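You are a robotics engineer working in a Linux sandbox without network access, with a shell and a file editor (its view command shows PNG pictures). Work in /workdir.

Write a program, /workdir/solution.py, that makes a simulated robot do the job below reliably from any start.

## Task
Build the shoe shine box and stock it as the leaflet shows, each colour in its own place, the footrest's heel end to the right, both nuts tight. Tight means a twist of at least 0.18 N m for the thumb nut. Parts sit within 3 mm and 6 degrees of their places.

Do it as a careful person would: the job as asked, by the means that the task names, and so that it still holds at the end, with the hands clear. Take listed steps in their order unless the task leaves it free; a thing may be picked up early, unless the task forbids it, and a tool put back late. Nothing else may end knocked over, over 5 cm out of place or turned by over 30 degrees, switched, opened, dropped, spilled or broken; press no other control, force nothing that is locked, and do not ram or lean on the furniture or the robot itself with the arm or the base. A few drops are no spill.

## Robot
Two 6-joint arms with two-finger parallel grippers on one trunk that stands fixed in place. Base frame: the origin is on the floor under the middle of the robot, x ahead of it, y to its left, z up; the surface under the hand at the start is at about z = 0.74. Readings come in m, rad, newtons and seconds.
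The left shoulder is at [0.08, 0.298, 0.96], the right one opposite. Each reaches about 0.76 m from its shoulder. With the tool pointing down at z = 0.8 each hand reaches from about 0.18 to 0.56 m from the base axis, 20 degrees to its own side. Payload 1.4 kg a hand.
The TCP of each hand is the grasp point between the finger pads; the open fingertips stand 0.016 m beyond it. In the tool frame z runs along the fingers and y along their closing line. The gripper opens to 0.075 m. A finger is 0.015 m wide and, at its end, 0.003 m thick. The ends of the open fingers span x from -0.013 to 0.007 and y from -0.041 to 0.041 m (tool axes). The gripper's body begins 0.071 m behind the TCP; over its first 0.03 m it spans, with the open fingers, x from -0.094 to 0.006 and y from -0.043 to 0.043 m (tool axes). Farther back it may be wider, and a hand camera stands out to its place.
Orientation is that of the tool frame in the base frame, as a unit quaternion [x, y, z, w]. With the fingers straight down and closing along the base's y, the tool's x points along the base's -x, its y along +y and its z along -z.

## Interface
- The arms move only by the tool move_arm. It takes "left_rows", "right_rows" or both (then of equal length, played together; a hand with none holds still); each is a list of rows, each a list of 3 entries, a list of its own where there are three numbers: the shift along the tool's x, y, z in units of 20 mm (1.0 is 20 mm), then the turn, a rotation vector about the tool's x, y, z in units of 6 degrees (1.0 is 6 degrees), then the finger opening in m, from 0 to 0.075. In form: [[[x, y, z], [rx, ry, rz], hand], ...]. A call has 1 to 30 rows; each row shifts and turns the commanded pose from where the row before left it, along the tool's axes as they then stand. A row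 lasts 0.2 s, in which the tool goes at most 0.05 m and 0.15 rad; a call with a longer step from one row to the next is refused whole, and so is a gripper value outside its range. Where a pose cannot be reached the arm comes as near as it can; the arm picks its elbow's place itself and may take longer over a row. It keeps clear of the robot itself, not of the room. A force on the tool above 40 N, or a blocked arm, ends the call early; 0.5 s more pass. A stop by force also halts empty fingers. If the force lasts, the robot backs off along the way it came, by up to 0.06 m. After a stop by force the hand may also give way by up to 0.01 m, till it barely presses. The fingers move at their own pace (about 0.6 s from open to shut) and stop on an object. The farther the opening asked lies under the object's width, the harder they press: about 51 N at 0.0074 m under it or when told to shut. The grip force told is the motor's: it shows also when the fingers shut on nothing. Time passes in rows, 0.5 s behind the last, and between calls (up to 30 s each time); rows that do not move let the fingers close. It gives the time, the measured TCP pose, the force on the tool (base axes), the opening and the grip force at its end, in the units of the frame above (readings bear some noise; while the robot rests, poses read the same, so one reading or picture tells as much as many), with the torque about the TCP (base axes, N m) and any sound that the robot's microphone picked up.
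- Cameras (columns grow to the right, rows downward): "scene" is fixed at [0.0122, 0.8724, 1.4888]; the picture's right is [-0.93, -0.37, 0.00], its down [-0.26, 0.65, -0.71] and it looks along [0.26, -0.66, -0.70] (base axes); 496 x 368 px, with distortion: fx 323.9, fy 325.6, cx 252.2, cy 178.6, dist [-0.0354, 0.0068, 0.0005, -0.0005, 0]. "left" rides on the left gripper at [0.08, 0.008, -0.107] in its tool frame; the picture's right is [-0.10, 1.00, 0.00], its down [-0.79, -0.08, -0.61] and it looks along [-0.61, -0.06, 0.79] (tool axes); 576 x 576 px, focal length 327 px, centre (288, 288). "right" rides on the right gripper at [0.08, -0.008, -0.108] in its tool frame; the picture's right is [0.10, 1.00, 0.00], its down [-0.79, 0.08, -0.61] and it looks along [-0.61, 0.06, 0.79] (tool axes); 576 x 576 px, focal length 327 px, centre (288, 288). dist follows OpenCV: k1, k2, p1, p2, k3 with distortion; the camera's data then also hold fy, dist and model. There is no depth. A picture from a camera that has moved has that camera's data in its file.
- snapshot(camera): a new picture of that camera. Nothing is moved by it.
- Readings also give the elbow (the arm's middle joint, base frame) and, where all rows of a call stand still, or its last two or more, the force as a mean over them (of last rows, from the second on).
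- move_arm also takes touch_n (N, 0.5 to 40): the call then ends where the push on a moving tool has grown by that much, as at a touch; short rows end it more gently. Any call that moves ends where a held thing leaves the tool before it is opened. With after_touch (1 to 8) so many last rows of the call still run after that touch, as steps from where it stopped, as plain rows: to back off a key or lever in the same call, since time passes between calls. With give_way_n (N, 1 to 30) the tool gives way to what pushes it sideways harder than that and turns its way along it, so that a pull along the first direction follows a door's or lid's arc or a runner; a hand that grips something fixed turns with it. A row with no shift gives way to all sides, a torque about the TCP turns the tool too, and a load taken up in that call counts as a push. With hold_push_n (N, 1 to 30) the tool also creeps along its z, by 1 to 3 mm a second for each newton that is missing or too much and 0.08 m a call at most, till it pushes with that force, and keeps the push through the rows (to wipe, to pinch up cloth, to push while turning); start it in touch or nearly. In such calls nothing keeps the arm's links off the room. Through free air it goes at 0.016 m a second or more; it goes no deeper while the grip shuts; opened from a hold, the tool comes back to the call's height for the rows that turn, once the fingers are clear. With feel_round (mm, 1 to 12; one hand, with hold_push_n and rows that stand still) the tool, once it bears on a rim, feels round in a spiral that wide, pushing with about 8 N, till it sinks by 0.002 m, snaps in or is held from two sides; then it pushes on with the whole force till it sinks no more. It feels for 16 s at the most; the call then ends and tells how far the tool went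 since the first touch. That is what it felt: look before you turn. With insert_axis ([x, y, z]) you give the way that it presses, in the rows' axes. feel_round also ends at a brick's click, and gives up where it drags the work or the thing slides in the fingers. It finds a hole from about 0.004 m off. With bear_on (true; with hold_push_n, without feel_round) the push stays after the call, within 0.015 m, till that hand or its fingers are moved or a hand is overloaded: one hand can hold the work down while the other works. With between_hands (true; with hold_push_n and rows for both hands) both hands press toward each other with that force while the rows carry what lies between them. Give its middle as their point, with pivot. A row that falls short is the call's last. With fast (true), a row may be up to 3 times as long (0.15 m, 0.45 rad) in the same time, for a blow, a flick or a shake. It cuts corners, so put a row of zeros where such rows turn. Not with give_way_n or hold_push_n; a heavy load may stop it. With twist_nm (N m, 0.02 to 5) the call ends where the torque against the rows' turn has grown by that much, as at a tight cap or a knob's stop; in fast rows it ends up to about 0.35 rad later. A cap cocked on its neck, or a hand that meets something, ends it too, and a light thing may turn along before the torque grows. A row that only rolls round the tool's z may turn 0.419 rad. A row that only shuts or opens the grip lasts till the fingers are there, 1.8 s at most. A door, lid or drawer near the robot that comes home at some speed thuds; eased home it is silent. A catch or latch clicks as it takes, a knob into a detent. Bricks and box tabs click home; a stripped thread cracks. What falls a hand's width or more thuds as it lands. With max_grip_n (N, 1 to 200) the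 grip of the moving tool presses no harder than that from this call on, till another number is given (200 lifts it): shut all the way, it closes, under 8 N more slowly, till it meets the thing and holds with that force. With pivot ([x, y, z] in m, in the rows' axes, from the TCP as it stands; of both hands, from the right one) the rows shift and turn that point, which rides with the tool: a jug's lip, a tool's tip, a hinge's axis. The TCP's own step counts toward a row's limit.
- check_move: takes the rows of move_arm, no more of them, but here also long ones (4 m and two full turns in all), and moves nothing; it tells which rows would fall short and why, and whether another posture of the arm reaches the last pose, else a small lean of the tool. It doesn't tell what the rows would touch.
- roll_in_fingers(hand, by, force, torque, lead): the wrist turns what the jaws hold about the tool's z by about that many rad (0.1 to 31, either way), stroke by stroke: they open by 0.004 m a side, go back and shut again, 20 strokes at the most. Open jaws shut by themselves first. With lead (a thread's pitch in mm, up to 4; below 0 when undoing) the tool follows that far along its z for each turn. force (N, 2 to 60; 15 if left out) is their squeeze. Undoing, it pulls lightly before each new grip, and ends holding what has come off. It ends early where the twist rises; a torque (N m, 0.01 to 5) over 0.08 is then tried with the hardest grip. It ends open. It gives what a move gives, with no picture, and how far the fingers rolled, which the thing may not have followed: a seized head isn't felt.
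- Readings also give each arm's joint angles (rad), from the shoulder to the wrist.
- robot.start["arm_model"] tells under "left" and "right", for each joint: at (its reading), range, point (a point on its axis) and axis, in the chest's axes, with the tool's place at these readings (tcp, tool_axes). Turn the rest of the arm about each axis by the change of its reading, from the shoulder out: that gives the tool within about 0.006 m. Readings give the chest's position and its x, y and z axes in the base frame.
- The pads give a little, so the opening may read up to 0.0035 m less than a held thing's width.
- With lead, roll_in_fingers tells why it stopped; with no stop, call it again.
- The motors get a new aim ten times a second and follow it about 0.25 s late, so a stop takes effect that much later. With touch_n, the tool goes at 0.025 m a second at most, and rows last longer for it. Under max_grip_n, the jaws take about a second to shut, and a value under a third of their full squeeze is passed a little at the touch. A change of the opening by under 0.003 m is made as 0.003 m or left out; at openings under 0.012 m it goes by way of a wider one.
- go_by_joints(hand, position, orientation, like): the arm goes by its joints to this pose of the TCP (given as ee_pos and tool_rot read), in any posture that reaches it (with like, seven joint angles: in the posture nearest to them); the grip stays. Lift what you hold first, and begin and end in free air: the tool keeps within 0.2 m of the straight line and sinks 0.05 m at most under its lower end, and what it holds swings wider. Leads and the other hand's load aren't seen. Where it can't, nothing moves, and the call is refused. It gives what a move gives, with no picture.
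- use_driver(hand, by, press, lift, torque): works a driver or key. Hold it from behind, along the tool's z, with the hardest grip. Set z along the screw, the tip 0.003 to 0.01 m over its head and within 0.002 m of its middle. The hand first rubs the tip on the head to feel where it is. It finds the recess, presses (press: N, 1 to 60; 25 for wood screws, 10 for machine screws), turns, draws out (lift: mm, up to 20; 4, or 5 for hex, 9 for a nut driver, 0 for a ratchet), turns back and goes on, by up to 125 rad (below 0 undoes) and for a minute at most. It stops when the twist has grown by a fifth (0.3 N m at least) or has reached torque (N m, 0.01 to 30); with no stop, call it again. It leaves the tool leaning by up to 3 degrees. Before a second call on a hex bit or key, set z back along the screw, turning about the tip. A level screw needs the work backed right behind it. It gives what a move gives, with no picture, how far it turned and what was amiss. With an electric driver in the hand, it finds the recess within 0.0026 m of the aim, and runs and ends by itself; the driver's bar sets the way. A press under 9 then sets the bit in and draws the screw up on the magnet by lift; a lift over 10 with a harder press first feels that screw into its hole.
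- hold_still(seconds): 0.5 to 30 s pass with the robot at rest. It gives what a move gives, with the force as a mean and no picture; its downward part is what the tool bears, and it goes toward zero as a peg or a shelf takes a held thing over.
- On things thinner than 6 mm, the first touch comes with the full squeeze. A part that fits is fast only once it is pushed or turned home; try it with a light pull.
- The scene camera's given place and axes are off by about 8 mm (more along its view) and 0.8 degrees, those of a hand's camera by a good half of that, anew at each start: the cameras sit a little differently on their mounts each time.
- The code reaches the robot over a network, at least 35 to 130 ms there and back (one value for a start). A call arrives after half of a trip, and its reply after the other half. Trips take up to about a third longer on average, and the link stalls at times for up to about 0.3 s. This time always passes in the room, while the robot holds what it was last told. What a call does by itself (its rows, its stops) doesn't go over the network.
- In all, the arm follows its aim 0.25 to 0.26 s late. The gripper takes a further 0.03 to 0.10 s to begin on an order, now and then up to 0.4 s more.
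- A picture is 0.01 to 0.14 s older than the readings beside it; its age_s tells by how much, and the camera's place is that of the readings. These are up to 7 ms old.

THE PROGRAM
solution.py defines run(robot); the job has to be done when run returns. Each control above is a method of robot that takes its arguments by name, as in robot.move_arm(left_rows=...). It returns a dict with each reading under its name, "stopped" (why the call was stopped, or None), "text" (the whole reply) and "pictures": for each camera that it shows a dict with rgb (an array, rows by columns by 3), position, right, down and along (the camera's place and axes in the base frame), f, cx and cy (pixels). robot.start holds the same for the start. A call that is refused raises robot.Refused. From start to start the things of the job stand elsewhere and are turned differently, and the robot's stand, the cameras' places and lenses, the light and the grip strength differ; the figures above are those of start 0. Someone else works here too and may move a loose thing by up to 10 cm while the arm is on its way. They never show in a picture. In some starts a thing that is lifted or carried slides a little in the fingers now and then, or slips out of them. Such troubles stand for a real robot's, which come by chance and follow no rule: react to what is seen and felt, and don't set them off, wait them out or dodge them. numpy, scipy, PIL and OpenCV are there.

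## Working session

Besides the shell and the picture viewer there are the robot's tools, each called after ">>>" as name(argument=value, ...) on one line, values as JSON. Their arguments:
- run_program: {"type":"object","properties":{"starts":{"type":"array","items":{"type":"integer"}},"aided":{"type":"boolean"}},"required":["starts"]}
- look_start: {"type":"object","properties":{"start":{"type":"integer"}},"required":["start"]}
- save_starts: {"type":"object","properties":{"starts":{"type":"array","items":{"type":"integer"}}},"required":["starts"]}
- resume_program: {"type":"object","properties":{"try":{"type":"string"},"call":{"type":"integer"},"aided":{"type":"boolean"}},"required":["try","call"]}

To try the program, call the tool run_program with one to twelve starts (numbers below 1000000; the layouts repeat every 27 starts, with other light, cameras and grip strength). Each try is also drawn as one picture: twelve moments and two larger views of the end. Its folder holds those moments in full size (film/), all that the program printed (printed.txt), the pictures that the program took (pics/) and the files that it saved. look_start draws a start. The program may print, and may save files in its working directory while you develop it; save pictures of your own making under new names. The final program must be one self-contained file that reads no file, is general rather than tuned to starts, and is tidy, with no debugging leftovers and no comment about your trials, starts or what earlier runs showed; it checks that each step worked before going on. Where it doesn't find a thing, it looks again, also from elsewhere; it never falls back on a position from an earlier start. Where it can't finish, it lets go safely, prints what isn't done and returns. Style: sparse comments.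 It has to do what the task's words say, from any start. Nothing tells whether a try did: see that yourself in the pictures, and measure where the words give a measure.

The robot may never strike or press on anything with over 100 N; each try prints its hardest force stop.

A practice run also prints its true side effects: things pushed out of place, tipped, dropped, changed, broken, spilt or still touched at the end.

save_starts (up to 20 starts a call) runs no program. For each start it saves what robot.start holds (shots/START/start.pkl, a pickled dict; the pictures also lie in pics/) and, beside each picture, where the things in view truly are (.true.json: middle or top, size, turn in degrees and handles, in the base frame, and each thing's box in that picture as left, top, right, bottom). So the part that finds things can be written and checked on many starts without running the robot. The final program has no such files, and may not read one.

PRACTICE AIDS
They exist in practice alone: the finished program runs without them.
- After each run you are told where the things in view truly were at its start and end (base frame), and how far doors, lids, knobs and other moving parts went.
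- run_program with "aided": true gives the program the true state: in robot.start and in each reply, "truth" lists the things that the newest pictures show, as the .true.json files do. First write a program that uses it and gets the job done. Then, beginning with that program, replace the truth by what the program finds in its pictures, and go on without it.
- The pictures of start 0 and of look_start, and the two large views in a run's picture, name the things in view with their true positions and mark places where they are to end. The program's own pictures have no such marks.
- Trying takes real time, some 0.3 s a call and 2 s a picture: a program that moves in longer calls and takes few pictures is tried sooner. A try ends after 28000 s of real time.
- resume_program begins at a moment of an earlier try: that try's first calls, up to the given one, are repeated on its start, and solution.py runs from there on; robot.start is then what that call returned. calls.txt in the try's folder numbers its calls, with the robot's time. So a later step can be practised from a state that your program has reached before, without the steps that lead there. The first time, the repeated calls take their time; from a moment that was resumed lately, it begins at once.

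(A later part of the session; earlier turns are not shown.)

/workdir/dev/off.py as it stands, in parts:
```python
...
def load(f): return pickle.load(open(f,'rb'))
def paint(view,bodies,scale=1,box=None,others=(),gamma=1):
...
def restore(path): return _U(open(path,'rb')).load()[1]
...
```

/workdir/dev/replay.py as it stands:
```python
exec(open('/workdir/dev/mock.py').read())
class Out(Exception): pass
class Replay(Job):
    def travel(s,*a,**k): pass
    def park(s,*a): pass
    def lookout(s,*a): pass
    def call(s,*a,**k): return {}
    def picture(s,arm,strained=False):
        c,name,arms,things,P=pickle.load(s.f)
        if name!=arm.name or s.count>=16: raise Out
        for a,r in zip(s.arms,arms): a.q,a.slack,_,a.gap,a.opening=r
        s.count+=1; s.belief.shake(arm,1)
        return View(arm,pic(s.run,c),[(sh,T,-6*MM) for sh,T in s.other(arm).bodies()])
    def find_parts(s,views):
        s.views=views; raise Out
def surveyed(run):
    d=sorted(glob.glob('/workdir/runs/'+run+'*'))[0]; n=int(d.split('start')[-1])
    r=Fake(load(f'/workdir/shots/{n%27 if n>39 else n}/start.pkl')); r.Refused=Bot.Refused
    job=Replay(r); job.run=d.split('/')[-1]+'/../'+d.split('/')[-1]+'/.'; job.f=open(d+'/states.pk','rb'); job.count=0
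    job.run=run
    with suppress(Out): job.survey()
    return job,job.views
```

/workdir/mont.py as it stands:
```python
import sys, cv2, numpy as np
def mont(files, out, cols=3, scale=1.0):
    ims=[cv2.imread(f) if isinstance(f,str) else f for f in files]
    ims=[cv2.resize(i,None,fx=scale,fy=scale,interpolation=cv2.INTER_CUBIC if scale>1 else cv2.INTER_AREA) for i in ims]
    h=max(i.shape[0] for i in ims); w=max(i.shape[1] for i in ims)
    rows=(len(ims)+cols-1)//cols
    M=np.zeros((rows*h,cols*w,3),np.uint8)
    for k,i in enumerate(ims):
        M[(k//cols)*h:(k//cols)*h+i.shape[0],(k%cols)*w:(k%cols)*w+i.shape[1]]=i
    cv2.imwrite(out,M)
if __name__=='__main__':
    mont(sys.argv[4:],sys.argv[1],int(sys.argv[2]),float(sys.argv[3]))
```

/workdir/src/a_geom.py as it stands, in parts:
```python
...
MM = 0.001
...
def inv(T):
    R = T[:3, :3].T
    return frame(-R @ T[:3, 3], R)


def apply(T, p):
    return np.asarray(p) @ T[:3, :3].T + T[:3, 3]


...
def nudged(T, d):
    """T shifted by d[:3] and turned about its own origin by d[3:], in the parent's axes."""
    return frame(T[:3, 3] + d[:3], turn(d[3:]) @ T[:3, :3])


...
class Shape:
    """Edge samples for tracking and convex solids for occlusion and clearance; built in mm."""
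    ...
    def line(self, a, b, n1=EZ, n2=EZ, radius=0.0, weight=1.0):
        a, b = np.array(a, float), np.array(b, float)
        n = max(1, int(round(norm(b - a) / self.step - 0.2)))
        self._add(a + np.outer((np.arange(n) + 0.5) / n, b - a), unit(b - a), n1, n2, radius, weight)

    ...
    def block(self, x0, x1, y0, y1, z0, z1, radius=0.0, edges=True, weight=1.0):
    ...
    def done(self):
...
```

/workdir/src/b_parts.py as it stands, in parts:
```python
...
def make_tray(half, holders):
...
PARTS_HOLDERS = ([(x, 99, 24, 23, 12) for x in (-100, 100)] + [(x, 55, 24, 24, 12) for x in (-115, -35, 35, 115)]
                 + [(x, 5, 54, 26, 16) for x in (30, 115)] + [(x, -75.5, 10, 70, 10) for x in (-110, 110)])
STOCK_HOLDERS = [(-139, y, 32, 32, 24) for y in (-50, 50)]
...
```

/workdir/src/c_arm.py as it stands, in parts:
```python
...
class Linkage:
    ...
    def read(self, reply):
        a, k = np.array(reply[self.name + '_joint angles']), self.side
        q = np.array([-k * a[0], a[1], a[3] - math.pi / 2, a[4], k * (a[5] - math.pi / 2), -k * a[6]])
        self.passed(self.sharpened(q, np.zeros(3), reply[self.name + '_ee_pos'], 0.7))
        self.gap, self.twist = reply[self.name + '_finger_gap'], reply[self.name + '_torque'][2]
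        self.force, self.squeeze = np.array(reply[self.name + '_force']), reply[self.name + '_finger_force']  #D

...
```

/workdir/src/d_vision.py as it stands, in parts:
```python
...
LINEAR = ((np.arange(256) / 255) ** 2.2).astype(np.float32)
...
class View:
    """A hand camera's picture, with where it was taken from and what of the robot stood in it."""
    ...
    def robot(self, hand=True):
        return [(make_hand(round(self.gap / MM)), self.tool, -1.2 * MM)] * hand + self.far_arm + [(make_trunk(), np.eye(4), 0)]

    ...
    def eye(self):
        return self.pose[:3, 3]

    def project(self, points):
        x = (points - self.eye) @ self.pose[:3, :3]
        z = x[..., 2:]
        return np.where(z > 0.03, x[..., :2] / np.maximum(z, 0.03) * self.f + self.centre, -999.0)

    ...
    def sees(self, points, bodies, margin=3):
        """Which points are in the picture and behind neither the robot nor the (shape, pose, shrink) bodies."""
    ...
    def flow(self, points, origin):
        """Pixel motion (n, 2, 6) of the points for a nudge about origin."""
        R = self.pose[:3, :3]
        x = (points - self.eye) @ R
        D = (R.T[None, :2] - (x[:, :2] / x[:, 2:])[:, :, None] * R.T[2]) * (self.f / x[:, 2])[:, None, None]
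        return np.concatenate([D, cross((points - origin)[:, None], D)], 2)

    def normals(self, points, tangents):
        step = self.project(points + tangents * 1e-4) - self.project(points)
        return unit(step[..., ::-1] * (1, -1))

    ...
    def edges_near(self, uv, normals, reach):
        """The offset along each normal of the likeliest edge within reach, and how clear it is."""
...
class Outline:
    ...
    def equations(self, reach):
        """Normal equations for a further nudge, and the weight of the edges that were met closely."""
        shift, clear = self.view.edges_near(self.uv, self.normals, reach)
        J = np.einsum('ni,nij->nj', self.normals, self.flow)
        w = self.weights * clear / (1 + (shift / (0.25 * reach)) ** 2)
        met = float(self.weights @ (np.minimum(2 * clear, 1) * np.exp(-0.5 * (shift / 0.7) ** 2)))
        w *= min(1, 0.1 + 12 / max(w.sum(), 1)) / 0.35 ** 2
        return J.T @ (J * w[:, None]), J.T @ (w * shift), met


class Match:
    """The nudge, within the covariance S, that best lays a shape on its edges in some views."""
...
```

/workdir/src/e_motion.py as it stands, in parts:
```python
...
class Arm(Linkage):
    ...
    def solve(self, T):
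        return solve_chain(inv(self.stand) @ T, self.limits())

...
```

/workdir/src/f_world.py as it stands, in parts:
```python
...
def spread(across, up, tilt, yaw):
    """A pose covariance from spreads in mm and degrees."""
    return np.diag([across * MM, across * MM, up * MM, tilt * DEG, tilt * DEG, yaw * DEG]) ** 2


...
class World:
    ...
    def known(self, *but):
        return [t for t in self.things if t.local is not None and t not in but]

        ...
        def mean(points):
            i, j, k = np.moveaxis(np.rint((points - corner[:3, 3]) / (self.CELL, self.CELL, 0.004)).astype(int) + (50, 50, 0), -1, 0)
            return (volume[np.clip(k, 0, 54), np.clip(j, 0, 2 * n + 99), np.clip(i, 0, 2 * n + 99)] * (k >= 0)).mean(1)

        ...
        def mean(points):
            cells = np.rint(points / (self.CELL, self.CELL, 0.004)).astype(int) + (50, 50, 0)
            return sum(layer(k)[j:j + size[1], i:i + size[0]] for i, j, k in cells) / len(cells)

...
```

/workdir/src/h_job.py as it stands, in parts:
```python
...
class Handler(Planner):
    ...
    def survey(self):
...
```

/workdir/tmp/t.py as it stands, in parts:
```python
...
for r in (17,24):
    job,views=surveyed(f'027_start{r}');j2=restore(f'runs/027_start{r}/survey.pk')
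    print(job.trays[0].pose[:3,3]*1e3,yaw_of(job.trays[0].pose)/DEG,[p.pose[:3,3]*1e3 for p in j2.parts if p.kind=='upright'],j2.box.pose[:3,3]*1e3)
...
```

View /workdir/tmp/a.png

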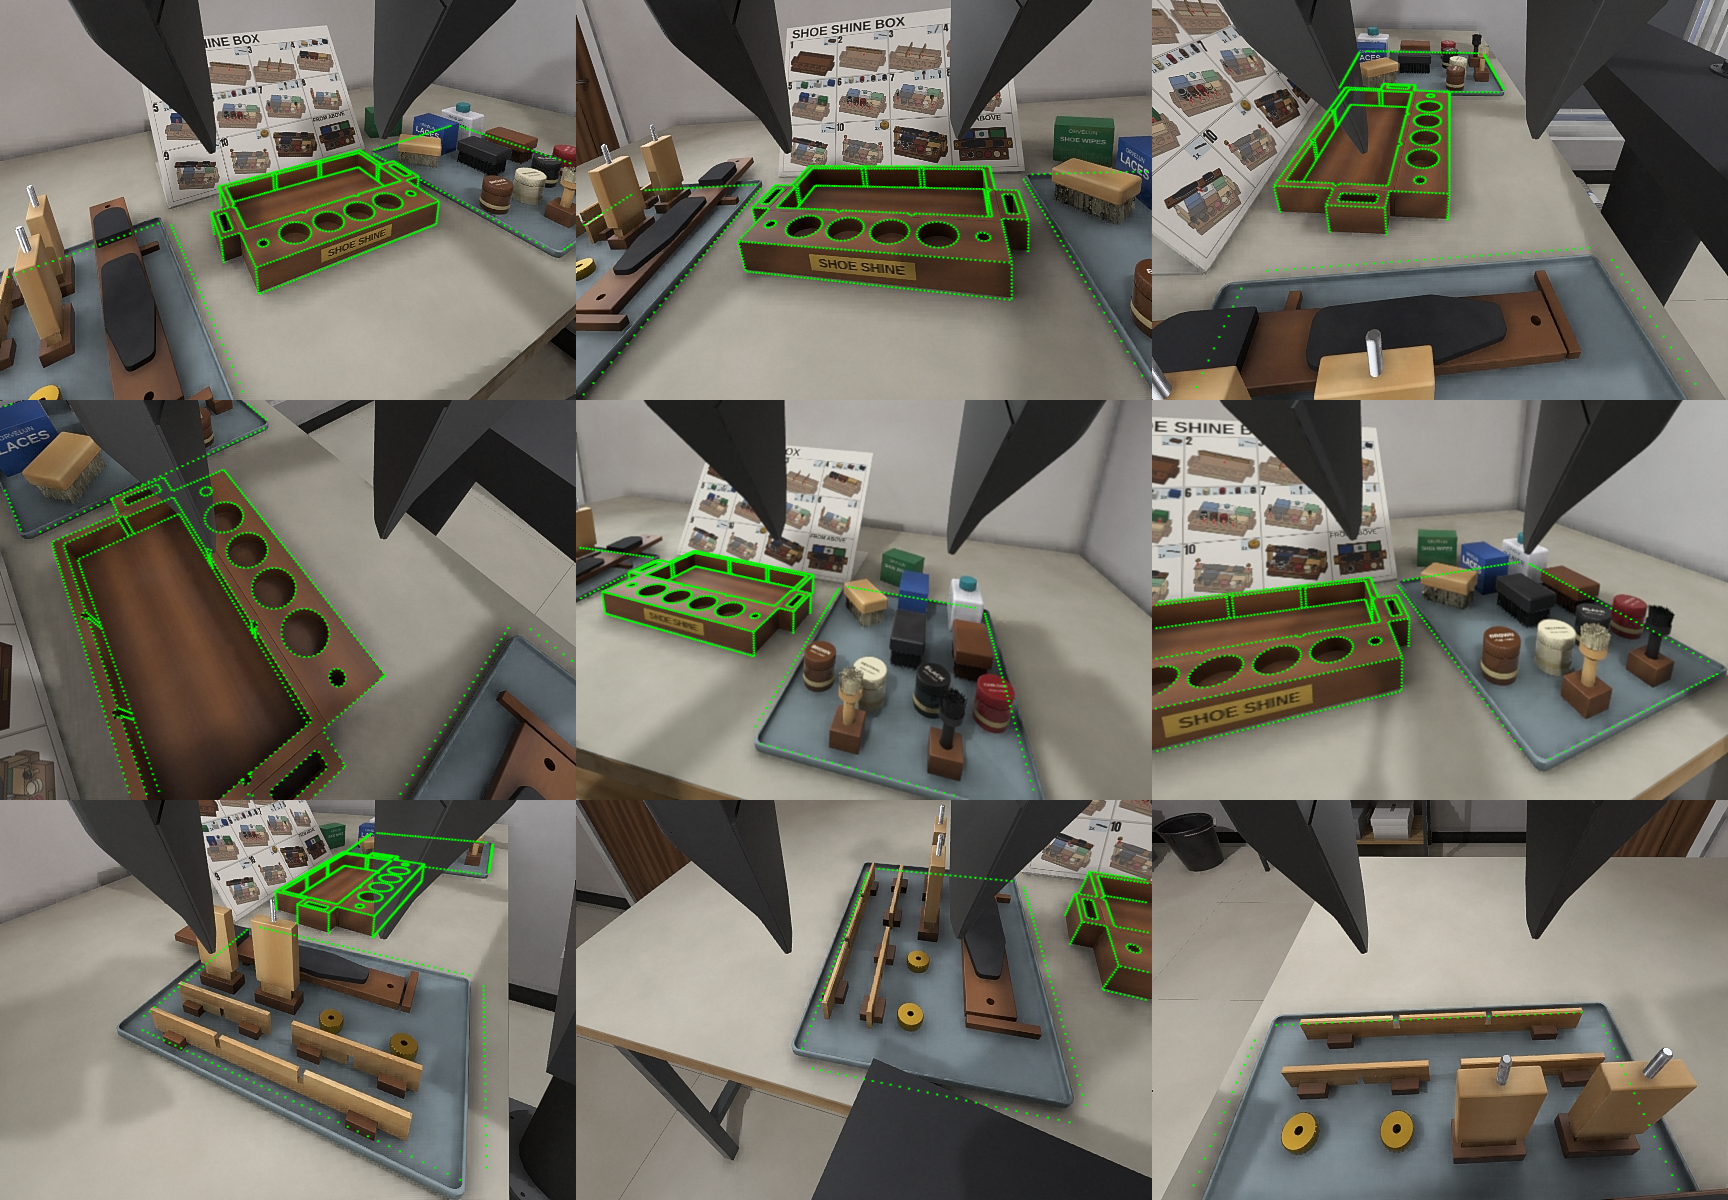

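```bash
cd /workdir && python3 - <<'E'
import json,glob
seen={}
for f in glob.glob('/workdir/shots/24/pics/*.true.json'):
    for t in json.load(open(f))['things']: seen[t.get('name')]=t
for k,t in seen.items(): print({a:b for a,b in t.items() if a not in('box',)})
E
ls runs | tr '\n' ' '; ls runs/027_start24
```

```text
{'name': 'shine box', 'centre': [0.502, 0.121, 0.76], 'size': [0.332, 0.194, 0.04], 'yaw': -85.0, 'tilt': 0, 'foot_top_z': [0.74, 0.78]}
{'name': 'long divider', 'centre': [0.363, 0.545, 0.761], 'size': [0.269, 0.005, 0.031], 'yaw': -167.0, 'tilt': 0, 'foot_top_z': [0.746, 0.777]}
{'name': 'short divider', 'centre': [0.446, 0.518, 0.761], 'size': [0.005, 0.123, 0.031], 'yaw': -77.0, 'tilt': 0, 'foot_top_z': [0.746, 0.777]}
{'name': 'upright', 'centre': [0.496, 0.478, 0.814], 'size': [0.016, 0.05, 0.137], 'yaw': -77.0, 'tilt': 0, 'foot_top_z': [0.746, 0.883]}
{'name': 'footrest', 'centre': [0.462, 0.402, 0.765], 'size': [0.336, 0.05, 0.026], 'yaw': 14.0, 'tilt': 3, 'foot_top_z': [0.744, 0.786]}
{'name': 'cream jar', 'centre': [0.41, -0.2, 0.767], 'size': [0.04, 0.04, 0.046], 'yaw': -100.0, 'tilt': 0, 'foot_top_z': [0.744, 0.79]}
{'name': 'dauber', 'centre': [0.354, -0.198, 0.785], 'size': [0.024, 0.024, 0.078], 'yaw': 99.0, 'tilt': 0, 'foot_top_z': [0.746, 0.824]}
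{'name': 'shine brush', 'centre': [0.581, -0.129, 0.768], 'size': [0.078, 0.048, 0.048], 'yaw': 49.0, 'tilt': 0, 'foot_top_z': [0.744, 0.792]}
004_start0 005_start0 006_start0 007_start12 007_start7 007_start9 008_start7 009_start7 010_start0 010_start25 010_start26 010_start7 011_start7 012_start14 012_start25 012_start26 013_start26 014_start26 015_start26 016_start14 016_start26 017_start0 017_start25 017_start7 018_start25 018_start7 019_start25 019_start7 020_start14 020_start18 020_start3 021_start1 021_start2 021_start4 022_start4 023_start4 024_start0 024_start11 024_start4 024_start5 025_start0 025_start5 026_start0 026_start11 026_start4 027_start10 027_start13 027_start15 027_start16 027_start17 027_start19 027_start20 027_start21 027_start22 027_start24 027_start6 027_start8 box.pk
calls.txt
film
film.png
log.txt
pics
printed.txt
solution.py
states.pk
survey.pk
```

```bash
cd /workdir && sed -n 95,266p src/a_geom.py
```

```text
def norm(v):
    return float(np.linalg.norm(v))


def skew(v):
    return np.array([[0, -v[2], v[1]], [v[2], 0, -v[0]], [-v[1], v[0], 0.0]])


def spread_out(points, most, apart):
    """A choice of the points that covers them evenly."""
    chosen, far = [], np.linalg.norm(points - points.mean(0), axis=1) + 9
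    while len(chosen) < most and far.max() > apart:
        chosen.append(points[far.argmax()])
        far = np.minimum(far, np.linalg.norm(points - chosen[-1], axis=1))
    return np.array(chosen)


# ---------------------------------------------------------------- shapes

class Shape:
    """Edge samples for tracking and convex solids for occlusion and clearance; built in mm."""

    def __init__(self, paint, step=3.0):
        self.paint, self.step = paint, step
        self.rows, self.hulls, self.paints, self.bores = [], [], [], []

    def _add(self, p, t, n1=EZ, n2=EZ, radius=0.0, weight=1.0):
        row = np.empty((len(p), 14))
        row[:, :3], row[:, 3:6], row[:, 6:9], row[:, 9:12] = p * MM, t, n1, n2
        row[:, 12], row[:, 13] = radius * MM, weight
        self.rows.append(row)

    def line(self, a, b, n1=EZ, n2=EZ, radius=0.0, weight=1.0):
        a, b = np.array(a, float), np.array(b, float)
        n = max(1, int(round(norm(b - a) / self.step - 0.2)))
        self._add(a + np.outer((np.arange(n) + 0.5) / n, b - a), unit(b - a), n1, n2, radius, weight)

    def path(self, xy, z, weight=1.0):
        for a, b in zip(xy[:-1], xy[1:]):
            self.line((*a, z), (*b, z), weight=weight)

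    def rectangle(self, x0, x1, y0, y1, z, weight=1.0):
        self.path([(x0, y0), (x1, y0), (x1, y1), (x0, y1), (x0, y0)], z, weight)

    def ring(self, x, y, z, r, face=1, radius=0.0, weight=1.0):
        n = max(12, 4 * int(round(1.57 * r / self.step)))
        a = (np.arange(n) + 0.5) * 2 * math.pi / n
        out = np.c_[np.cos(a), np.sin(a), 0 * a]
        self._add(out * (r - radius) + (x, y, z - face * radius), cross(EZ, out), out, EZ * face, radius, weight)

    def solid(self, corners):
        self.hulls.append(np.array(corners, float) * MM)
        self.paints.append(self.paint)

    def block(self, x0, x1, y0, y1, z0, z1, radius=0.0, edges=True, weight=1.0):
        span = np.array([sorted((x0, x1)), sorted((y0, y1)), (z0, z1)], float)
        core = span + np.array([0.3, -0.3]) * radius
        self.solid([(x, y, z) for x in core[0] for y in core[1] for z in core[2]])
        span += np.array([1, -1]) * radius
        for k in range(3 if edges else 0):
            i, j = (k + 1) % 3, (k + 2) % 3
            for si in (0, 1):
                for sj in (0, 1):
                    a = np.zeros(3)
                    a[i], a[j], a[k] = span[i, si], span[j, sj], span[k, 0]
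                    b = a.copy()
                    b[k] = span[k, 1]
                    self.line(a, b, np.eye(3)[i] * (2 * si - 1), np.eye(3)[j] * (2 * sj - 1), radius, weight)

    def rod(self, x, y, z0, z1, r, radius=0.0, ends=(1.0, 1.0), weight=1.0):
        a = np.arange(12) * math.pi / 6
        core = r - 0.3 * radius
        self.solid([(x + core * math.cos(b), y + core * math.sin(b), z) for b in a
                    for z in (z0 + 0.3 * radius, z1 - 0.3 * radius)])
        for side in (1, -1) if weight else ():
            self.line((x, y, z0 + radius), (x, y, z1 - radius), np.zeros(3), EZ * side, r, weight)
        for z, face, w in ((z0, -1, ends[0]), (z1, 1, ends[1])):
            if w:
                self.ring(x, y, z, r, face, radius, w)

    def done(self):
        self.edges = np.vstack(self.rows) if self.rows else np.zeros((0, 14))
        faces = []
        for h in self.hulls:
            eq = ConvexHull(h).equations
            faces.append(eq[np.sort(np.unique(eq.round(6) + 0.0, axis=0, return_index=True)[1])])
        self.planes = np.vstack(faces)
        self.starts = np.cumsum([0] + [len(f) for f in faces[:-1]])
        corners = np.vstack(self.hulls)
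        self.lo, self.hi = corners.min(0), corners.max(0)
        self.middle, self.reach = (self.lo + self.hi) / 2, norm(self.hi - self.lo) / 2
        return self

    @cached_property
    def skin(self):
        """Points over the whole surface, for checking clearances."""
        points = []
        for h in self.hulls:
            lo, hi = h.min(0), h.max(0)
            grid = np.array(list(itertools.product(*(np.linspace(a, b, 2 + int((b - a) / 0.013)) for a, b in zip(lo, hi)))))
            points += [h, grid[np.abs(self.distance(grid) + 0.002) < 0.0021]]
        return spread_out(np.vstack(points), 400, 0.005)

    @cached_property
    def probes(self):
        """Points inside the painted solids, and points just beside the shape."""
        inside = []
        for h in (h for h, paint in zip(self.hulls, self.paints) if paint):
            half, middle = np.ptp(h, axis=0) / 2, (h.max(0) + h.min(0)) / 2
            core = middle + (h - middle) * np.maximum(1 - (0.003 + 0.04 * half) / half, 0)
            inside += [core] + [a + (b - a) * k for a, b in zip(core, core[::-1]) for k in (0.25, 0.5)]
        inside = spread_out(np.vstack(inside), 28, 0.005)
        beside = np.vstack([inside + 0.012 * k * axis for axis in (EX, EY) for k in (1, -1)])
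        return inside, spread_out(beside[self.distance(beside) > 0.004], 20, 0.005)

    @cached_property
    def halo(self):
        """Points just outside the shape, on all sides."""
        points = np.vstack([self.probes[0] + 0.012 * axis for axis in np.vstack([np.eye(3), -np.eye(3)])])
        return spread_out(points[self.distance(points) > 0.005], 24, 0.005)

    def outline(self, eye):
        """Edge points, tangents and weights as seen from eye, all in the shape's own frame."""
        e = self.edges
        p, t, n1, n2, r, w = e[:, :3], e[:, 3:6], e[:, 6:9], e[:, 9:12], e[:, 12], e[:, 13].copy()
        if not r.any():
            return p, t, w
        v = eye - p
        v = v - t * (v * t).sum(1)[:, None]
        d = np.maximum(np.linalg.norm(v, axis=1), 1e-6)
        v = v / d[:, None]
        side, mean = cross(t, v), n1 + n2
        is_rod = ~n1.any(1)
        sign = np.where(is_rod, n2[:, 2], np.sign((side * mean).sum(1)))
        s = np.minimum(r / d, 1.0)[:, None]
        out = side * sign[:, None] * np.sqrt(1 - s * s) + v * s
        f1, f2 = (n1 * v).sum(1) > s[:, 0], (n2 * v).sum(1) > s[:, 0]
        crease = f1 & f2 & ~is_rod & (r > 0)
        out[crease] = unit(mean[crease])
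        w[crease] *= np.clip(0.7 * MM / r[crease], 0, 1)
        w[~f1 & ~f2 & ~is_rod & (r > 0)] = 0
        return p + out * r[:, None], t, w

    def entry(self, eye, points, shrink=0.25 * MM):
        """How far along the ray to each point each solid is first met; infinite where it is missed."""
        gap = (self.planes[:, :3] @ eye + self.planes[:, 3] + shrink).astype(np.float32)[:, None]
        rate = (self.planes[:, :3] @ (points - eye).T).astype(np.float32)
        rate[np.abs(rate) < 1e-9] = 1e-9
        at = -gap / rate
        enter = np.maximum(np.maximum.reduceat(np.where(rate < 0, at, 0), self.starts), 0)
        leave = np.minimum.reduceat(np.where(rate > 0, at, 9), self.starts)
        return np.where(enter < leave, enter, np.inf)

    def hides(self, eye, points, shrink=0.25 * MM):
        """Which of the points lie behind this shape, all in its own frame."""
        ray, to = points - eye, self.middle - eye
        k = np.clip(ray @ to / (ray * ray).sum(1), 0, 1)
        hidden = np.linalg.norm(ray * k[:, None] - to, axis=1) < self.reach - shrink
        if hidden.any():
            hidden[hidden] = self.entry(eye, points[hidden], shrink).min(0) < 1
        return hidden

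    def distance(self, points):
        """A lower bound of each point's distance from the shape; below zero inside."""
        d = self.planes[:, :3] @ points.T + self.planes[:, 3:]
        return np.maximum.reduceat(d, self.starts).min(0)

    def buries(self, points):
        """Which points lie well inside the shape, and in none of its (x, y, radius) bores."""
        solid = [np.hypot(*(points[:, :2] / MM - (x, y)).T) > radius for x, y, radius in self.bores]
        return np.all(solid + [self.distance(points) < -2.5 * MM], 0)
```

```bash
cd /workdir && export OMP_NUM_THREADS=1 OPENBLAS_NUM_THREADS=1 && cat > tmp/t2.py <<'E'
exec(open('/workdir/dev/replay.py').read())
rows=[]
def log(*a):
    if a[0]=='track' and 'tray' in a[2]: rows.append((a[2],float(a[3].split()[1])))
for r in sys.argv[1:]:
    rows.clear(); job,views=surveyed(r)
    print(r,[(n,np.round(np.mean([q for m,q in rows[-24:] if m==n]),2)) for n in ('parts tray','stock tray')])
    for v in views: v.__dict__={k:x for k,x in v.__dict__.items() if k not in ('edge_distance','cells','open_air')}
    pickle.dump(([(v.rgb,v.f,v.centre,v.pose,v.tool,v.gap,v.arm.name) for v in views],[t.pose for t in job.trays]),open(f'/workdir/tmp/tv_{r}.pk','wb'))
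E
(python3 tmp/t2.py 027_start6 027_start8 027_start10 027_start13 027_start15 027_start16 > tmp/o1 & python3 tmp/t2.py 027_start17 027_start19 027_start20 027_start21 027_start22 027_start24 > tmp/o2; wait); cat tmp/o1 tmp/o2
```

```text
027_start6 [('parts tray', np.float64(0.66)), ('stock tray', np.float64(0.57))]
027_start8 [('parts tray', np.float64(0.71)), ('stock tray', np.float64(0.69))]
027_start10 [('parts tray', np.float64(0.79)), ('stock tray', np.float64(0.69))]
027_start13 [('parts tray', np.float64(0.72)), ('stock tray', np.float64(0.65))]
027_start15 [('parts tray', np.float64(0.76)), ('stock tray', np.float64(0.66))]
027_start16 [('parts tray', np.float64(0.73)), ('stock tray', np.float64(0.61))]
027_start17 [('parts tray', np.float64(0.35)), ('stock tray', np.float64(0.55))]
027_start19 [('parts tray', np.float64(0.75)), ('stock tray', np.float64(0.67))]
027_start20 [('parts tray', np.float64(0.73)), ('stock tray', np.float64(0.37))]
027_start21 [('parts tray', np.float64(0.78)), ('stock tray', np.float64(0.67))]
027_start22 [('parts tray', np.float64(0.67)), ('stock tray', np.float64(0.57))]
027_start24 [('parts tray', np.float64(0.48)), ('stock tray', np.float64(0.6))]
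```

```bash
cd /workdir && export OMP_NUM_THREADS=1 OPENBLAS_NUM_THREADS=1 && cat > dev/tv.py <<'E'
exec(open('/workdir/dev/off.py').read())
def tv(r):
    rows,poses=load(f'/workdir/tmp/tv_{r}.pk'); out=[]
    for rgb,f,c,pose,tool,gap,name in rows:
        v=View.__new__(View); v.rgb,v.f,v.centre,v.pose,v.tool,v.gap,v.far_arm=rgb,f,c,pose,tool,gap,[]
        v.size=np.array(rgb.shape[1::-1]); v.light=cv2.GaussianBlur(LINEAR[rgb],(0,0),.7); out.append(v)
    return out,poses
E
cat > tmp/t3.py <<'E'
exec(open('/workdir/dev/tv.py').read())
def mk(half,holders):
    s=make_tray(half,holders); s.step=3
    for x, y, length, width, height in holders:
        s.block(x - length / 2, x + length / 2, y - width / 2, y + width / 2, 4, 4 + height)
    return s.done()
views,poses=tv('027_start10')
P,S=mk(123,PARTS_HOLDERS),mk(138.3,STOCK_HOLDERS)
mont([paint(views[k],[(P,poses[0]),(S,poses[1])],1.7) for k in (12,13,14,15,8,10)],'/workdir/tmp/a.png',2,1)
E
python3 tmp/t3.py
```

```text
(no output)
```

View /workdir/tmp/a.png

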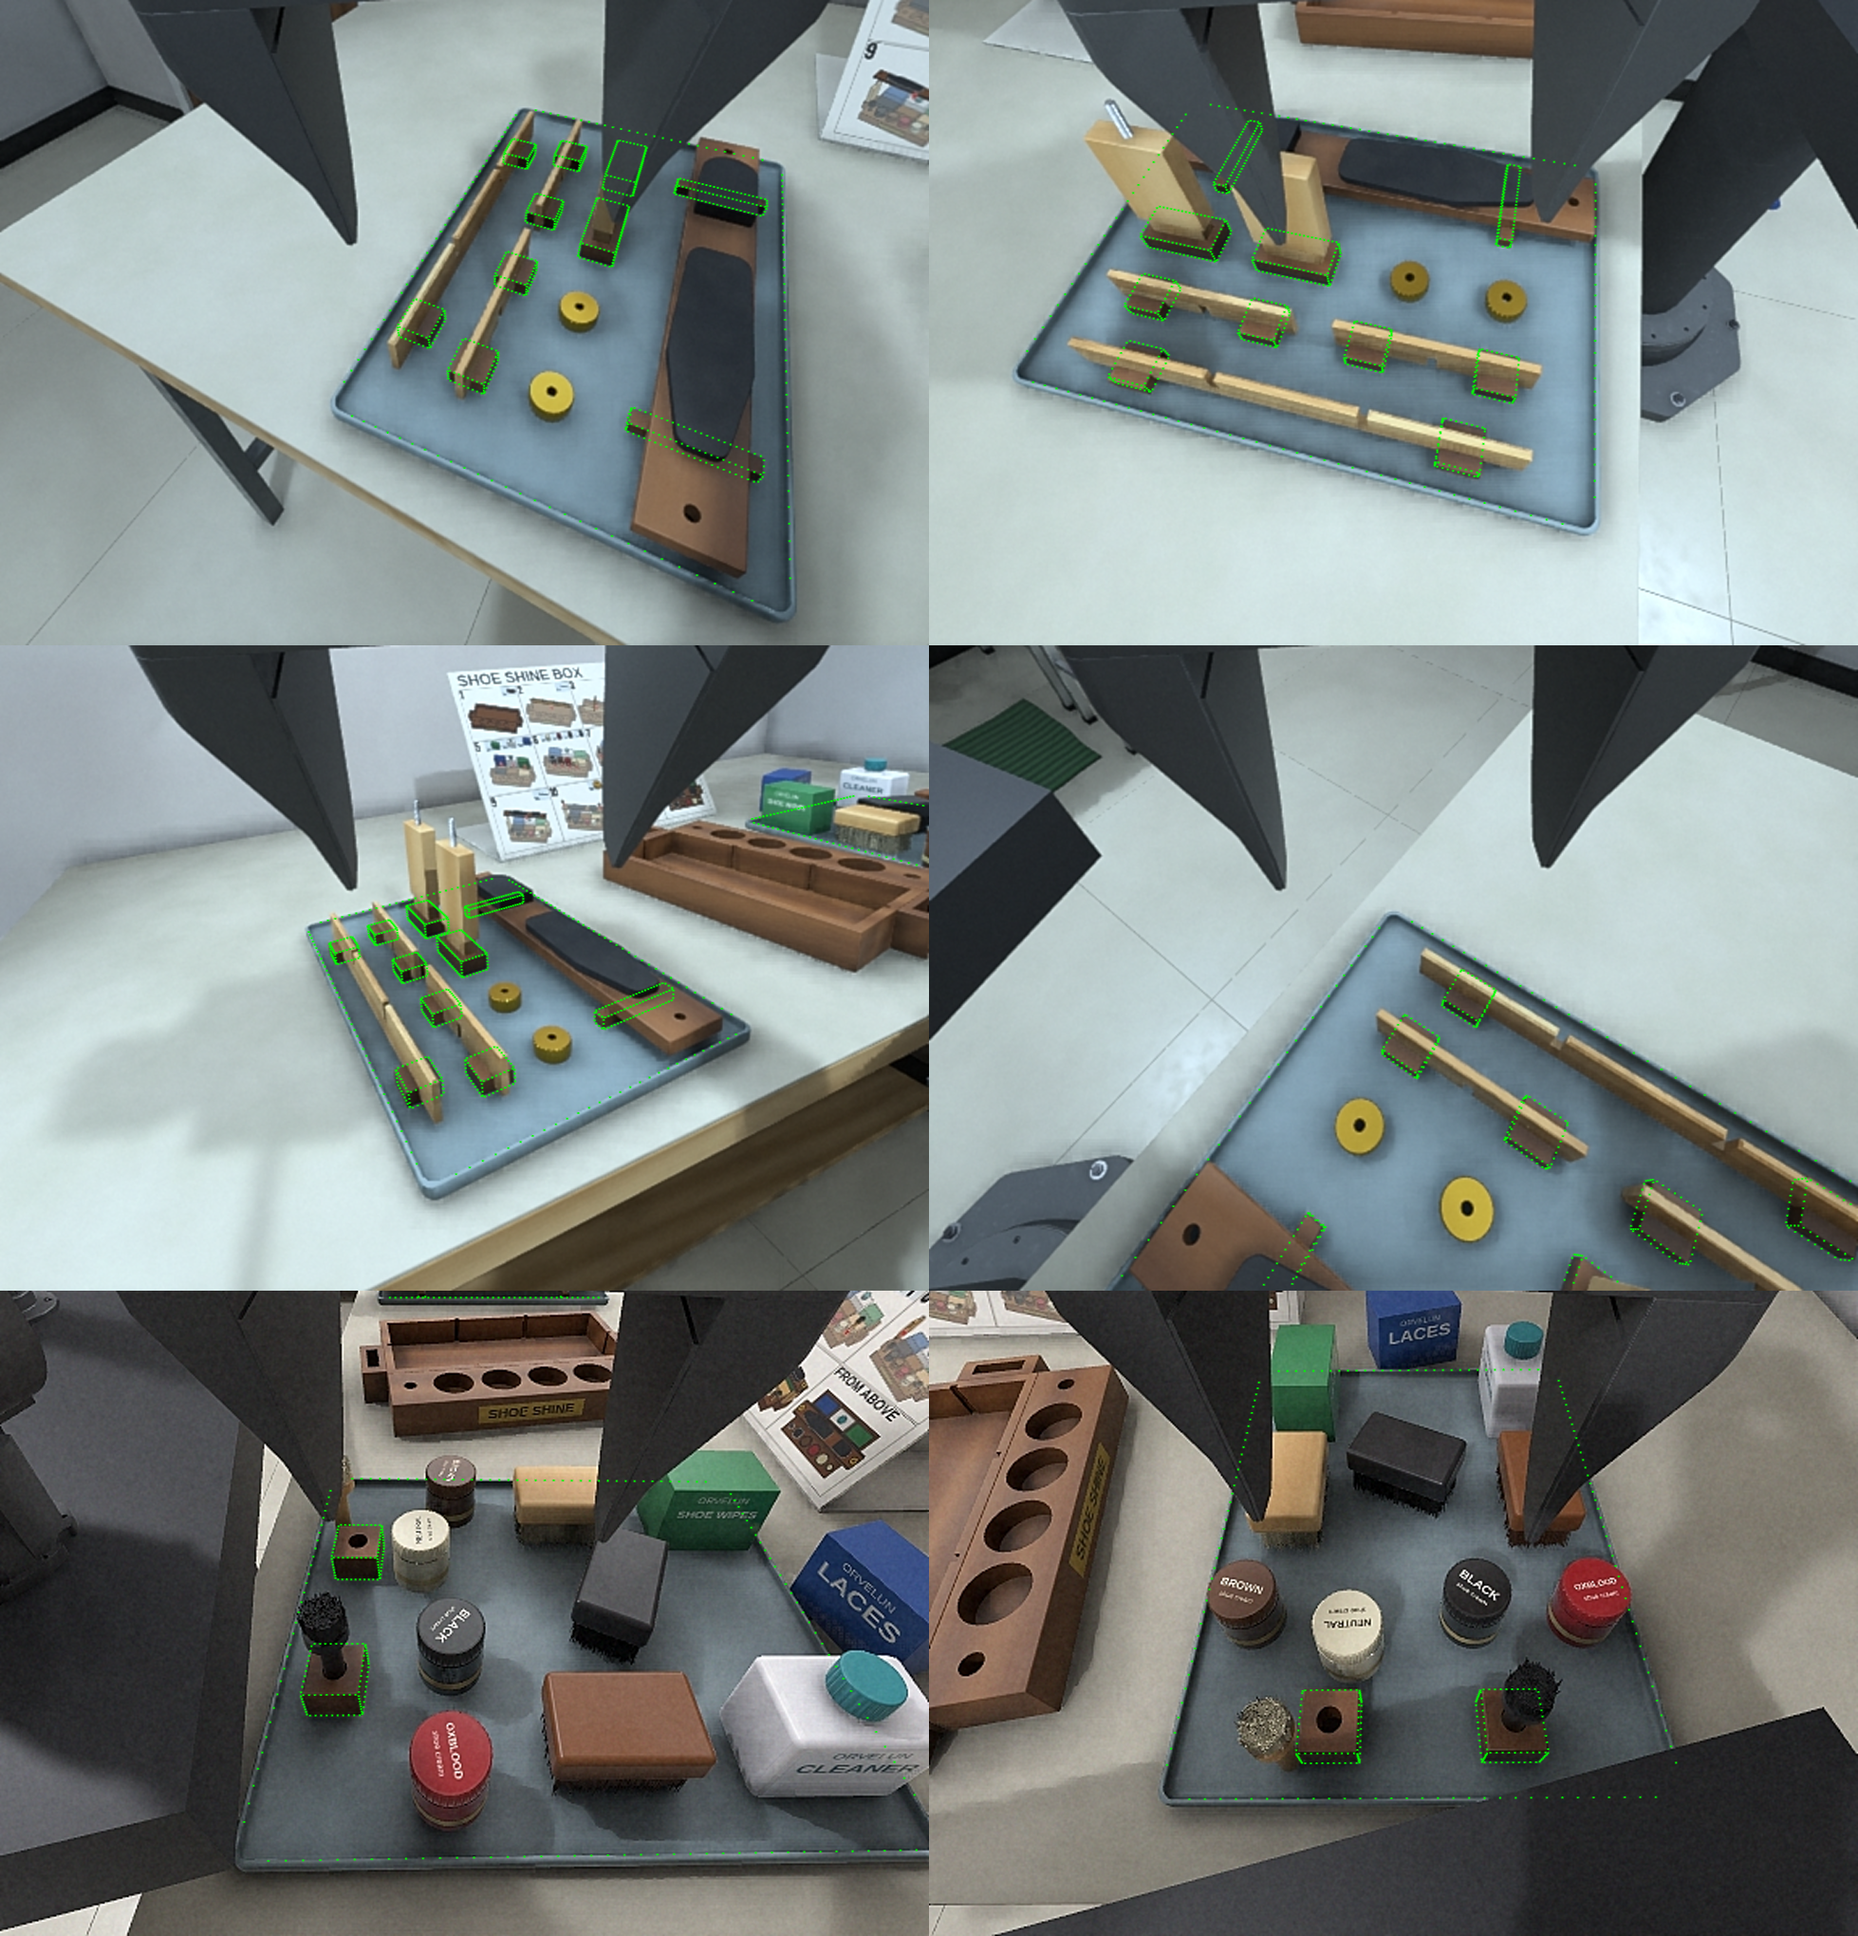

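```bash
cd /workdir && export OMP_NUM_THREADS=1 OPENBLAS_NUM_THREADS=1 && cat > tmp/t4.py <<'E'
exec(open('/workdir/dev/tv.py').read())
which=int(sys.argv[1])
def mk(p):
    s=Shape('tray',8.0); L,W,H,t=p[:4]; half=(123,138.3)[which]; tags=[]
    def tag(n): tags.extend([n]*(sum(map(len,s.rows))-len(tags)))
    s.block(-L,L,-W,W,0,3.7,edges=False)
    for k in (1,-1):
        s.block(-L,L,k*W,k*(W-t),0,H-.1,edges=False); s.block(k*L,k*(L-t),-W,W,0,H-.1,edges=False)
        for name,d,z in (('out',0,H),('in',t,H),('foot',p[-1],0)):
            s.line((-161,k*(W-d),z),(161,k*(W-d),z)); s.line((k*(L-d),12-half,z),(k*(L-d),half-12,z)); tag(name)
    s.step=4; q=p[4:]
    if which==0:
        hs=[(k*q[0],q[1],q[2],q[3],q[4]) for k in (1,-1)]+[(k*x,q[7],q[2],q[3],q[4]) for k in (1,-1) for x in q[5:7]]+[(x,q[10],q[11],q[12],q[13]) for x in q[8:10]]+[(k*q[14],q[15],q[16],q[17],q[18]) for k in (1,-1)]
    else: hs=[(q[0],k*q[1],q[2],q[3],q[4]) for k in (1,-1)]
    for i,(x,y,l,w,h) in enumerate(hs):
        l0,w0=hs0[i][2:4]
        for a,b in itertools.product((1,-1),repeat=2):
            s.step=h/3.2; s.line((x+a*l/2,y+b*w/2,4),(x+a*l/2,y+b*w/2,4+h)); tag('post')
        for name,z in (('top',4+h),('base',4)):
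            for a in (1,-1):
                s.step=l/(l0//4+.2); s.line((x-l/2,y+a*w/2,z),(x+l/2,y+a*w/2,z)); s.step=w/(w0//4+.2); s.line((x+a*l/2,y-w/2,z),(x+a*l/2,y+w/2,z)); tag(name+str(l0))
        s.block(x-l/2,x+l/2,y-w/2,y+w/2,4,4+h,edges=False)
    s.done(); s.tags=np.array(tags); return s
hs0=(PARTS_HOLDERS,STOCK_HOLDERS)[which]
p=np.array([[173,123,11.8,3,100,99,24,23.5,12,35,115,55,30,115,5,54,26,16,110,-75.5,10,70,10,0],[173,138.3,11.8,3,-139,50,32,32,24,0]][which],float)
data=[]
for r in (6,8,10,13,15,16,19,21,22):
    views,poses=tv(f'027_start{r}')
    job=restore(f'/workdir/runs/027_start{r}/survey.pk'); job=job[0] if isinstance(job,tuple) else job
    for v in views[12-4*which:16-4*which]:
        data.append([v,poses[which],v.robot()+[(t.shape,t.pose,-1*MM) for t in job.known(*job.trays)],np.zeros(6)])
S=spread(2.5,2,.3,.4)
for it in range(9):
    s=mk(p); D=np.array([(mk(p+e*.01).edges[:,:3]-s.edges[:,:3])/.01 for e in np.eye(len(p))])
    HH,gg=np.eye(len(p))*.5,np.zeros(len(p)); stats={}
    for row in data:
        v,T,oth,d=row
        if it in (0,3): d=row[3]=Match([v],s,T,S,lambda v:oth).nudge
        P=nudged(T,d); pts=apply(P,s.edges[:,:3]); ok=v.sees(pts,[(s,P,.25*MM)]+oth)
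        if ok.sum()<40: continue
        pts=pts[ok]; uv=v.project(pts); n=v.normals(pts,s.edges[ok,3:6]@P[:3,:3].T); reach=3 if it<5 else 2
        sh,cl=v.edges_near(uv,n,reach); J=np.einsum('ni,nij->nj',n,v.flow(pts,P[:3,3])); K=np.einsum('nj,pnj->np',J[:,:3]@P[:3,:3],D[:,ok])
        w=cl/(1+(sh/.25/reach)**2)*.5
        A=np.linalg.inv(J.T@(J*w[:,None])+np.linalg.inv(S)); B=J.T@(K*w[:,None]); g=J.T@(w*sh)-np.linalg.solve(S,d)
        HH+=K.T@(K*w[:,None])-B.T@A@B; gg+=K.T@(w*sh)-B.T@A@g; row[4:]=[]; v.upd=(A,B,g)
        for t,m in zip(s.tags[ok],np.minimum(2*cl,1)*np.exp(-.5*(sh/.7)**2)): stats.setdefault(t,[]).append(m)
    dp=np.linalg.solve(HH,gg); p+=dp
    for row in data:
        if hasattr(row[0],'upd'): A,B,g=row[0].upd; row[3]=row[3]+A@(g-B@dp)
    if it%4==0: print(p.round(1).tolist(),{str(k):round(float(np.mean(x)),2) for k,x in stats.items()})
E
(python3 tmp/t4.py 0 > tmp/o1 2>&1 & python3 tmp/t4.py 1 > tmp/o2 2>&1; wait); cat tmp/o1 tmp/o2
```

```text
[173.0, 123.0, 11.6, 2.6, 100.1, 99.5, 23.7, 23.8, 11.6, 35.0, 115.1, 54.9, 30.0, 115.0, 4.8, 53.7, 26.1, 15.2, 110.0, -75.5, 9.7, 70.1, 9.4, -0.1] {'out': 0.8, 'in': 0.32, 'post': 0.69, 'top24': 0.74, 'base24': 0.76, 'top54': 0.79, 'base54': 0.89, 'top10': 0.81, 'base10': 0.82, 'foot': 0.73}
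[172.8, 122.9, 12.0, 0.2, 100.1, 100.0, 23.6, 23.9, 11.5, 35.0, 115.1, 54.9, 30.0, 115.1, 4.9, 53.6, 26.2, 15.1, 110.1, -75.4, 9.5, 70.2, 9.3, -0.4] {'out': 0.85, 'in': 0.75, 'post': 0.75, 'top24': 0.83, 'base24': 0.89, 'top54': 0.82, 'base54': 0.91, 'top10': 0.83, 'base10': 0.89, 'foot': 0.8}
[172.7, 122.9, 11.9, 0.0, 100.1, 100.1, 23.6, 24.0, 11.5, 35.0, 115.1, 55.0, 30.0, 115.1, 4.9, 53.6, 26.2, 15.0, 110.1, -75.3, 9.5, 70.2, 9.2, -0.7] {'out': 0.91, 'in': 0.91, 'foot': 0.72, 'post': 0.75, 'top24': 0.83, 'base24': 0.91, 'top54': 0.82, 'base54': 0.91, 'top10': 0.86, 'base10': 0.9}
[173.4, 138.7, 11.7, 2.9, -139.1, 50.1, 31.5, 31.8, 23.9, 0.2] {'out': 0.78, 'in': 0.41, 'foot': 0.64, 'post': 0.67, 'top32': 0.74, 'base32': 0.73}
[173.8, 139.2, 11.3, 2.1, -139.1, 50.2, 31.4, 31.5, 23.7, 0.2] {'out': 0.77, 'in': 0.5, 'foot': 0.69, 'post': 0.74, 'top32': 0.82, 'base32': 0.8}
[173.7, 139.1, 11.5, 1.9, -139.0, 50.2, 31.4, 31.5, 23.7, 0.1] {'out': 0.78, 'in': 0.52, 'foot': 0.69, 'post': 0.74, 'top32': 0.83, 'base32': 0.81}
```

```bash
cd /workdir && export OMP_NUM_THREADS=1 OPENBLAS_NUM_THREADS=1 && sed -i "s/('in',t,H),//" tmp/t4.py && (python3 tmp/t4.py 0 > tmp/o1 2>&1 & python3 tmp/t4.py 1 > tmp/o2 2>&1; wait); tail -qn1 tmp/o1 tmp/o2; sed -n 1,139p src/e_motion.py
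```

```text
[172.7, 122.8, 12.0, 3.0, 100.1, 100.0, 23.6, 24.0, 11.6, 35.0, 115.1, 54.9, 30.0, 115.1, 4.9, 53.6, 26.1, 15.1, 110.0, -75.3, 9.5, 70.1, 9.3, -0.5] {'out': 0.9, 'post': 0.76, 'top24': 0.84, 'base24': 0.91, 'top54': 0.83, 'base54': 0.91, 'top10': 0.87, 'base10': 0.9, 'foot': 0.77}
[173.2, 138.1, 11.8, 3.0, -138.6, 50.2, 31.4, 31.4, 23.7, -0.5] {'out': 0.85, 'foot': 0.6, 'post': 0.74, 'top32': 0.87, 'base32': 0.82}


# ---------------------------------------------------------------- moving an arm

OPEN, MOTOR = 0.075, 0.07
STIFFNESS = np.array([80, 80, 80, 20, 10, 10])


def tool_down(x, y, z, yaw=0.0, pitch=0.0):
    return frame((x, y, z), turn(EZ * yaw * DEG) @ turn(-EY * pitch * DEG) @ DOWN)


def between(corners, step=0.03):
    """Joint angles along straight lines through the corners."""
    path = [corners[0][None]]
    for a, b in zip(corners[:-1], corners[1:]):
        n = int(np.abs(b - a).max() / step) + 1
        path.append(a + np.outer(np.arange(1, n + 1) / n, b - a))
    return np.vstack(path)


def paced(path, pace):
    """The path cut into rows that start and end gently."""
    T = chain(path)[0]
    steps = np.maximum(np.linalg.norm(np.diff(T[:, :3, 3], axis=0), axis=1),
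                       np.linalg.norm(np.diff(T[:, :3, :3], axis=0), axis=(1, 2)) / 4.5)
    way = np.r_[0, np.cumsum(steps + 1e-9)]
    for n in itertools.count(1):
        k = np.arange(n)
        speeds = np.minimum(1, np.minimum(0.4 * (k + 1), 0.3 * (n - k)))
        if speeds.sum() * pace >= way[-1]:
            at = np.r_[0, np.cumsum(speeds)] / speeds.sum() * way[-1]
            return np.column_stack([np.interp(at, way, joint) for joint in path.T])


def droop(angles):
    """How far the joints trail under one newton of weight at the TCP."""
    T, points, axes = chain(angles)
    return cross(axes, T[..., None, :3, 3] - points)[..., 2] / STIFFNESS


class Arm(Linkage):
    """Follows paths of true joint angles, aiming ahead of each joint by what friction and load take."""

    def __init__(self, name, world):
        super().__init__(name, world.robot.start)
        self.world, self.aim, self.opening, self.white = world, self.q, OPEN, None
        self.drag, self.bias, self.load = MM * np.array([5.3, 13.5, 8, 6, 6.7, 6.6]), np.zeros(6), 0.0
        self.hand, self.held = Thing('hand', make_hand(75)), None
        self.hand.parent, self.hand.local = self, np.eye(4)

    def limits(self, margin=0.0):
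        """The range of the true joint angles; the robot keeps to its limits by its readings."""
        error = self.errors[self.OFFSET]
        return LIMIT + (np.maximum(error, -0.03) + margin, np.minimum(error, 0.03) - margin)

    def solve(self, T):
        return solve_chain(inv(self.stand) @ T, self.limits())

    def tool_at(self, angles):
        return self.stand @ chain(angles)[0]

    def trim(self, angles):
        return self.bias + (self.load + (self.held.weight if self.held else 0)) * droop(angles)

    def bodies(self, angles=None, radius_mm=42):
        T, points, axes = chain(self.angles if angles is None else angles)
        points[5] += MOTOR * axes[4]
        T, points, across = self.stand @ T, apply(self.stand, points), self.stand[:3, :3] @ axes[1]
        found = [(make_hand(round(self.gap / MM)), T), (make_stalk(), T)]
        for a, b in zip(points[1:], points[2:]):
            z = unit(b - a)
            found.append((make_link(round(norm(b - a) / MM), radius_mm), frame(a, np.c_[cross(across, z), across, z])))
        return found

    def anchor(self):
        """Make the commanded pose the one that is read, which also ends any push."""
        aim = np.clip(self.q, LIMIT[0] + 0.01, LIMIT[1] - 0.01)
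        T = self.foot @ chain(aim)[0]
        with suppress(self.world.robot.Refused):
            self.world.call('go_by_joints', hand=self.name, position=T[:3, 3].tolist(),
                            orientation=Rotation.from_matrix(T[:3, :3]).as_quat().tolist())
            self.aim = aim

    def send(self, aims, opening=None, **options):
        """Play one row for each aim, changing the opening on the way; tells why the arm was stopped, if it was."""
        aims = np.clip(aims, LIMIT[0] + 0.004, LIMIT[1] - 0.004)
        poses = chain(np.vstack([self.aim, aims]))[0]
        steps = [inv(a) @ b for a, b in zip(poses[:-1], poses[1:])]
        rows = []
        for D in steps:
            shift, w = D[:3, 3], turn_of(D[:3, :3])
            n = int(max(norm(shift) / 0.049, norm(w) / 0.148)) + 1
            rows += [[(turn(-w * k / n) @ shift / n / 0.02).tolist(), (w / n / (6 * DEG)).tolist(), self.opening] for k in range(n)]
        if opening is not None:
            self.opening = float(np.clip(opening, 0, OPEN))
            for row in rows[len(rows) // 3:]:
                row[2] = self.opening
        for i in range(0, len(rows), 30):
            reply = self.world.call('move_arm', **{self.name + '_rows': rows[i:i + 30]}, **options)
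            astray = 'out of reach' in reply['text'] or (i + 30 >= len(rows) and np.abs(aims[-1] - self.q).max() > 0.3)
            if reply['stopped'] or astray:
                self.aim = self.q
                self.anchor()
                return reply['stopped'] or 'it fell short'
        self.aim = aims[-1]

    def glide(self, path, pace=0.034, learn=True, **options):
        path = paced(between(np.vstack([self.angles, path])), pace)
        runs, run, last = [], np.zeros(6), path[0]
        for angles in path[1:]:
            step = (angles - last) * (np.abs(angles - last) > 0.4 * MM)
            run, last = step + run * (step * run >= 0), last + step
            runs.append(run)
        ways, far = np.sign(runs), np.abs(run) > 0.012
        reads = path[1:] - self.bent(path[1:], np.where(ways, ways, self.slack))
        aims = reads + ways * self.drag * np.interp(np.abs(runs), (0, 0.006, 0.06), (0.55, 0.95, 1.15))
        aims = np.vstack([aims, aims[-1], aims[-1], reads[-1]])
        stopped = self.send(aims + self.trim(aims), **options)
        if not stopped:
            self.slack = np.where(far, ways[-1], self.slack)
            miss, give = learn * far * np.clip(reads[-1] - self.q, -0.008, 0.008), far * droop(self.q)
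            log('glide', learn and json.dumps([self.name, self.held and self.held.kind, round(self.load, 3), *[np.round(x * 1e3, 1).tolist() for x in (self.q, run, reads[-1] - self.q, self.bias, self.drag, self.trim(self.q))]]))
            self.load = np.clip(self.load + 0.45 * miss @ give / (give @ give + 0.004 ** 2), -2, 2)
            self.bias += 0.12 * miss
            self.drag += 0.06 * miss * ways[-1]
        return stopped

    def line(self, *poses):
        """Joint angles along straight lines of the tool from where it is through these poses."""
        way = [self.pose]
        for T in poses:
            start, d = way[-1], offset(T, way[-1])
            n = int(max(norm(d[:3]) / 0.005, norm(d[3:]) / 0.03)) + 1
            way += [nudged(start, d * k / n) for k in range(1, n + 1)]
        return np.clip(self.solve(np.array(way[1:]))[0], *self.limits())

    def grip(self, opening, **options):
        self.send([self.aim], opening, **options)
```

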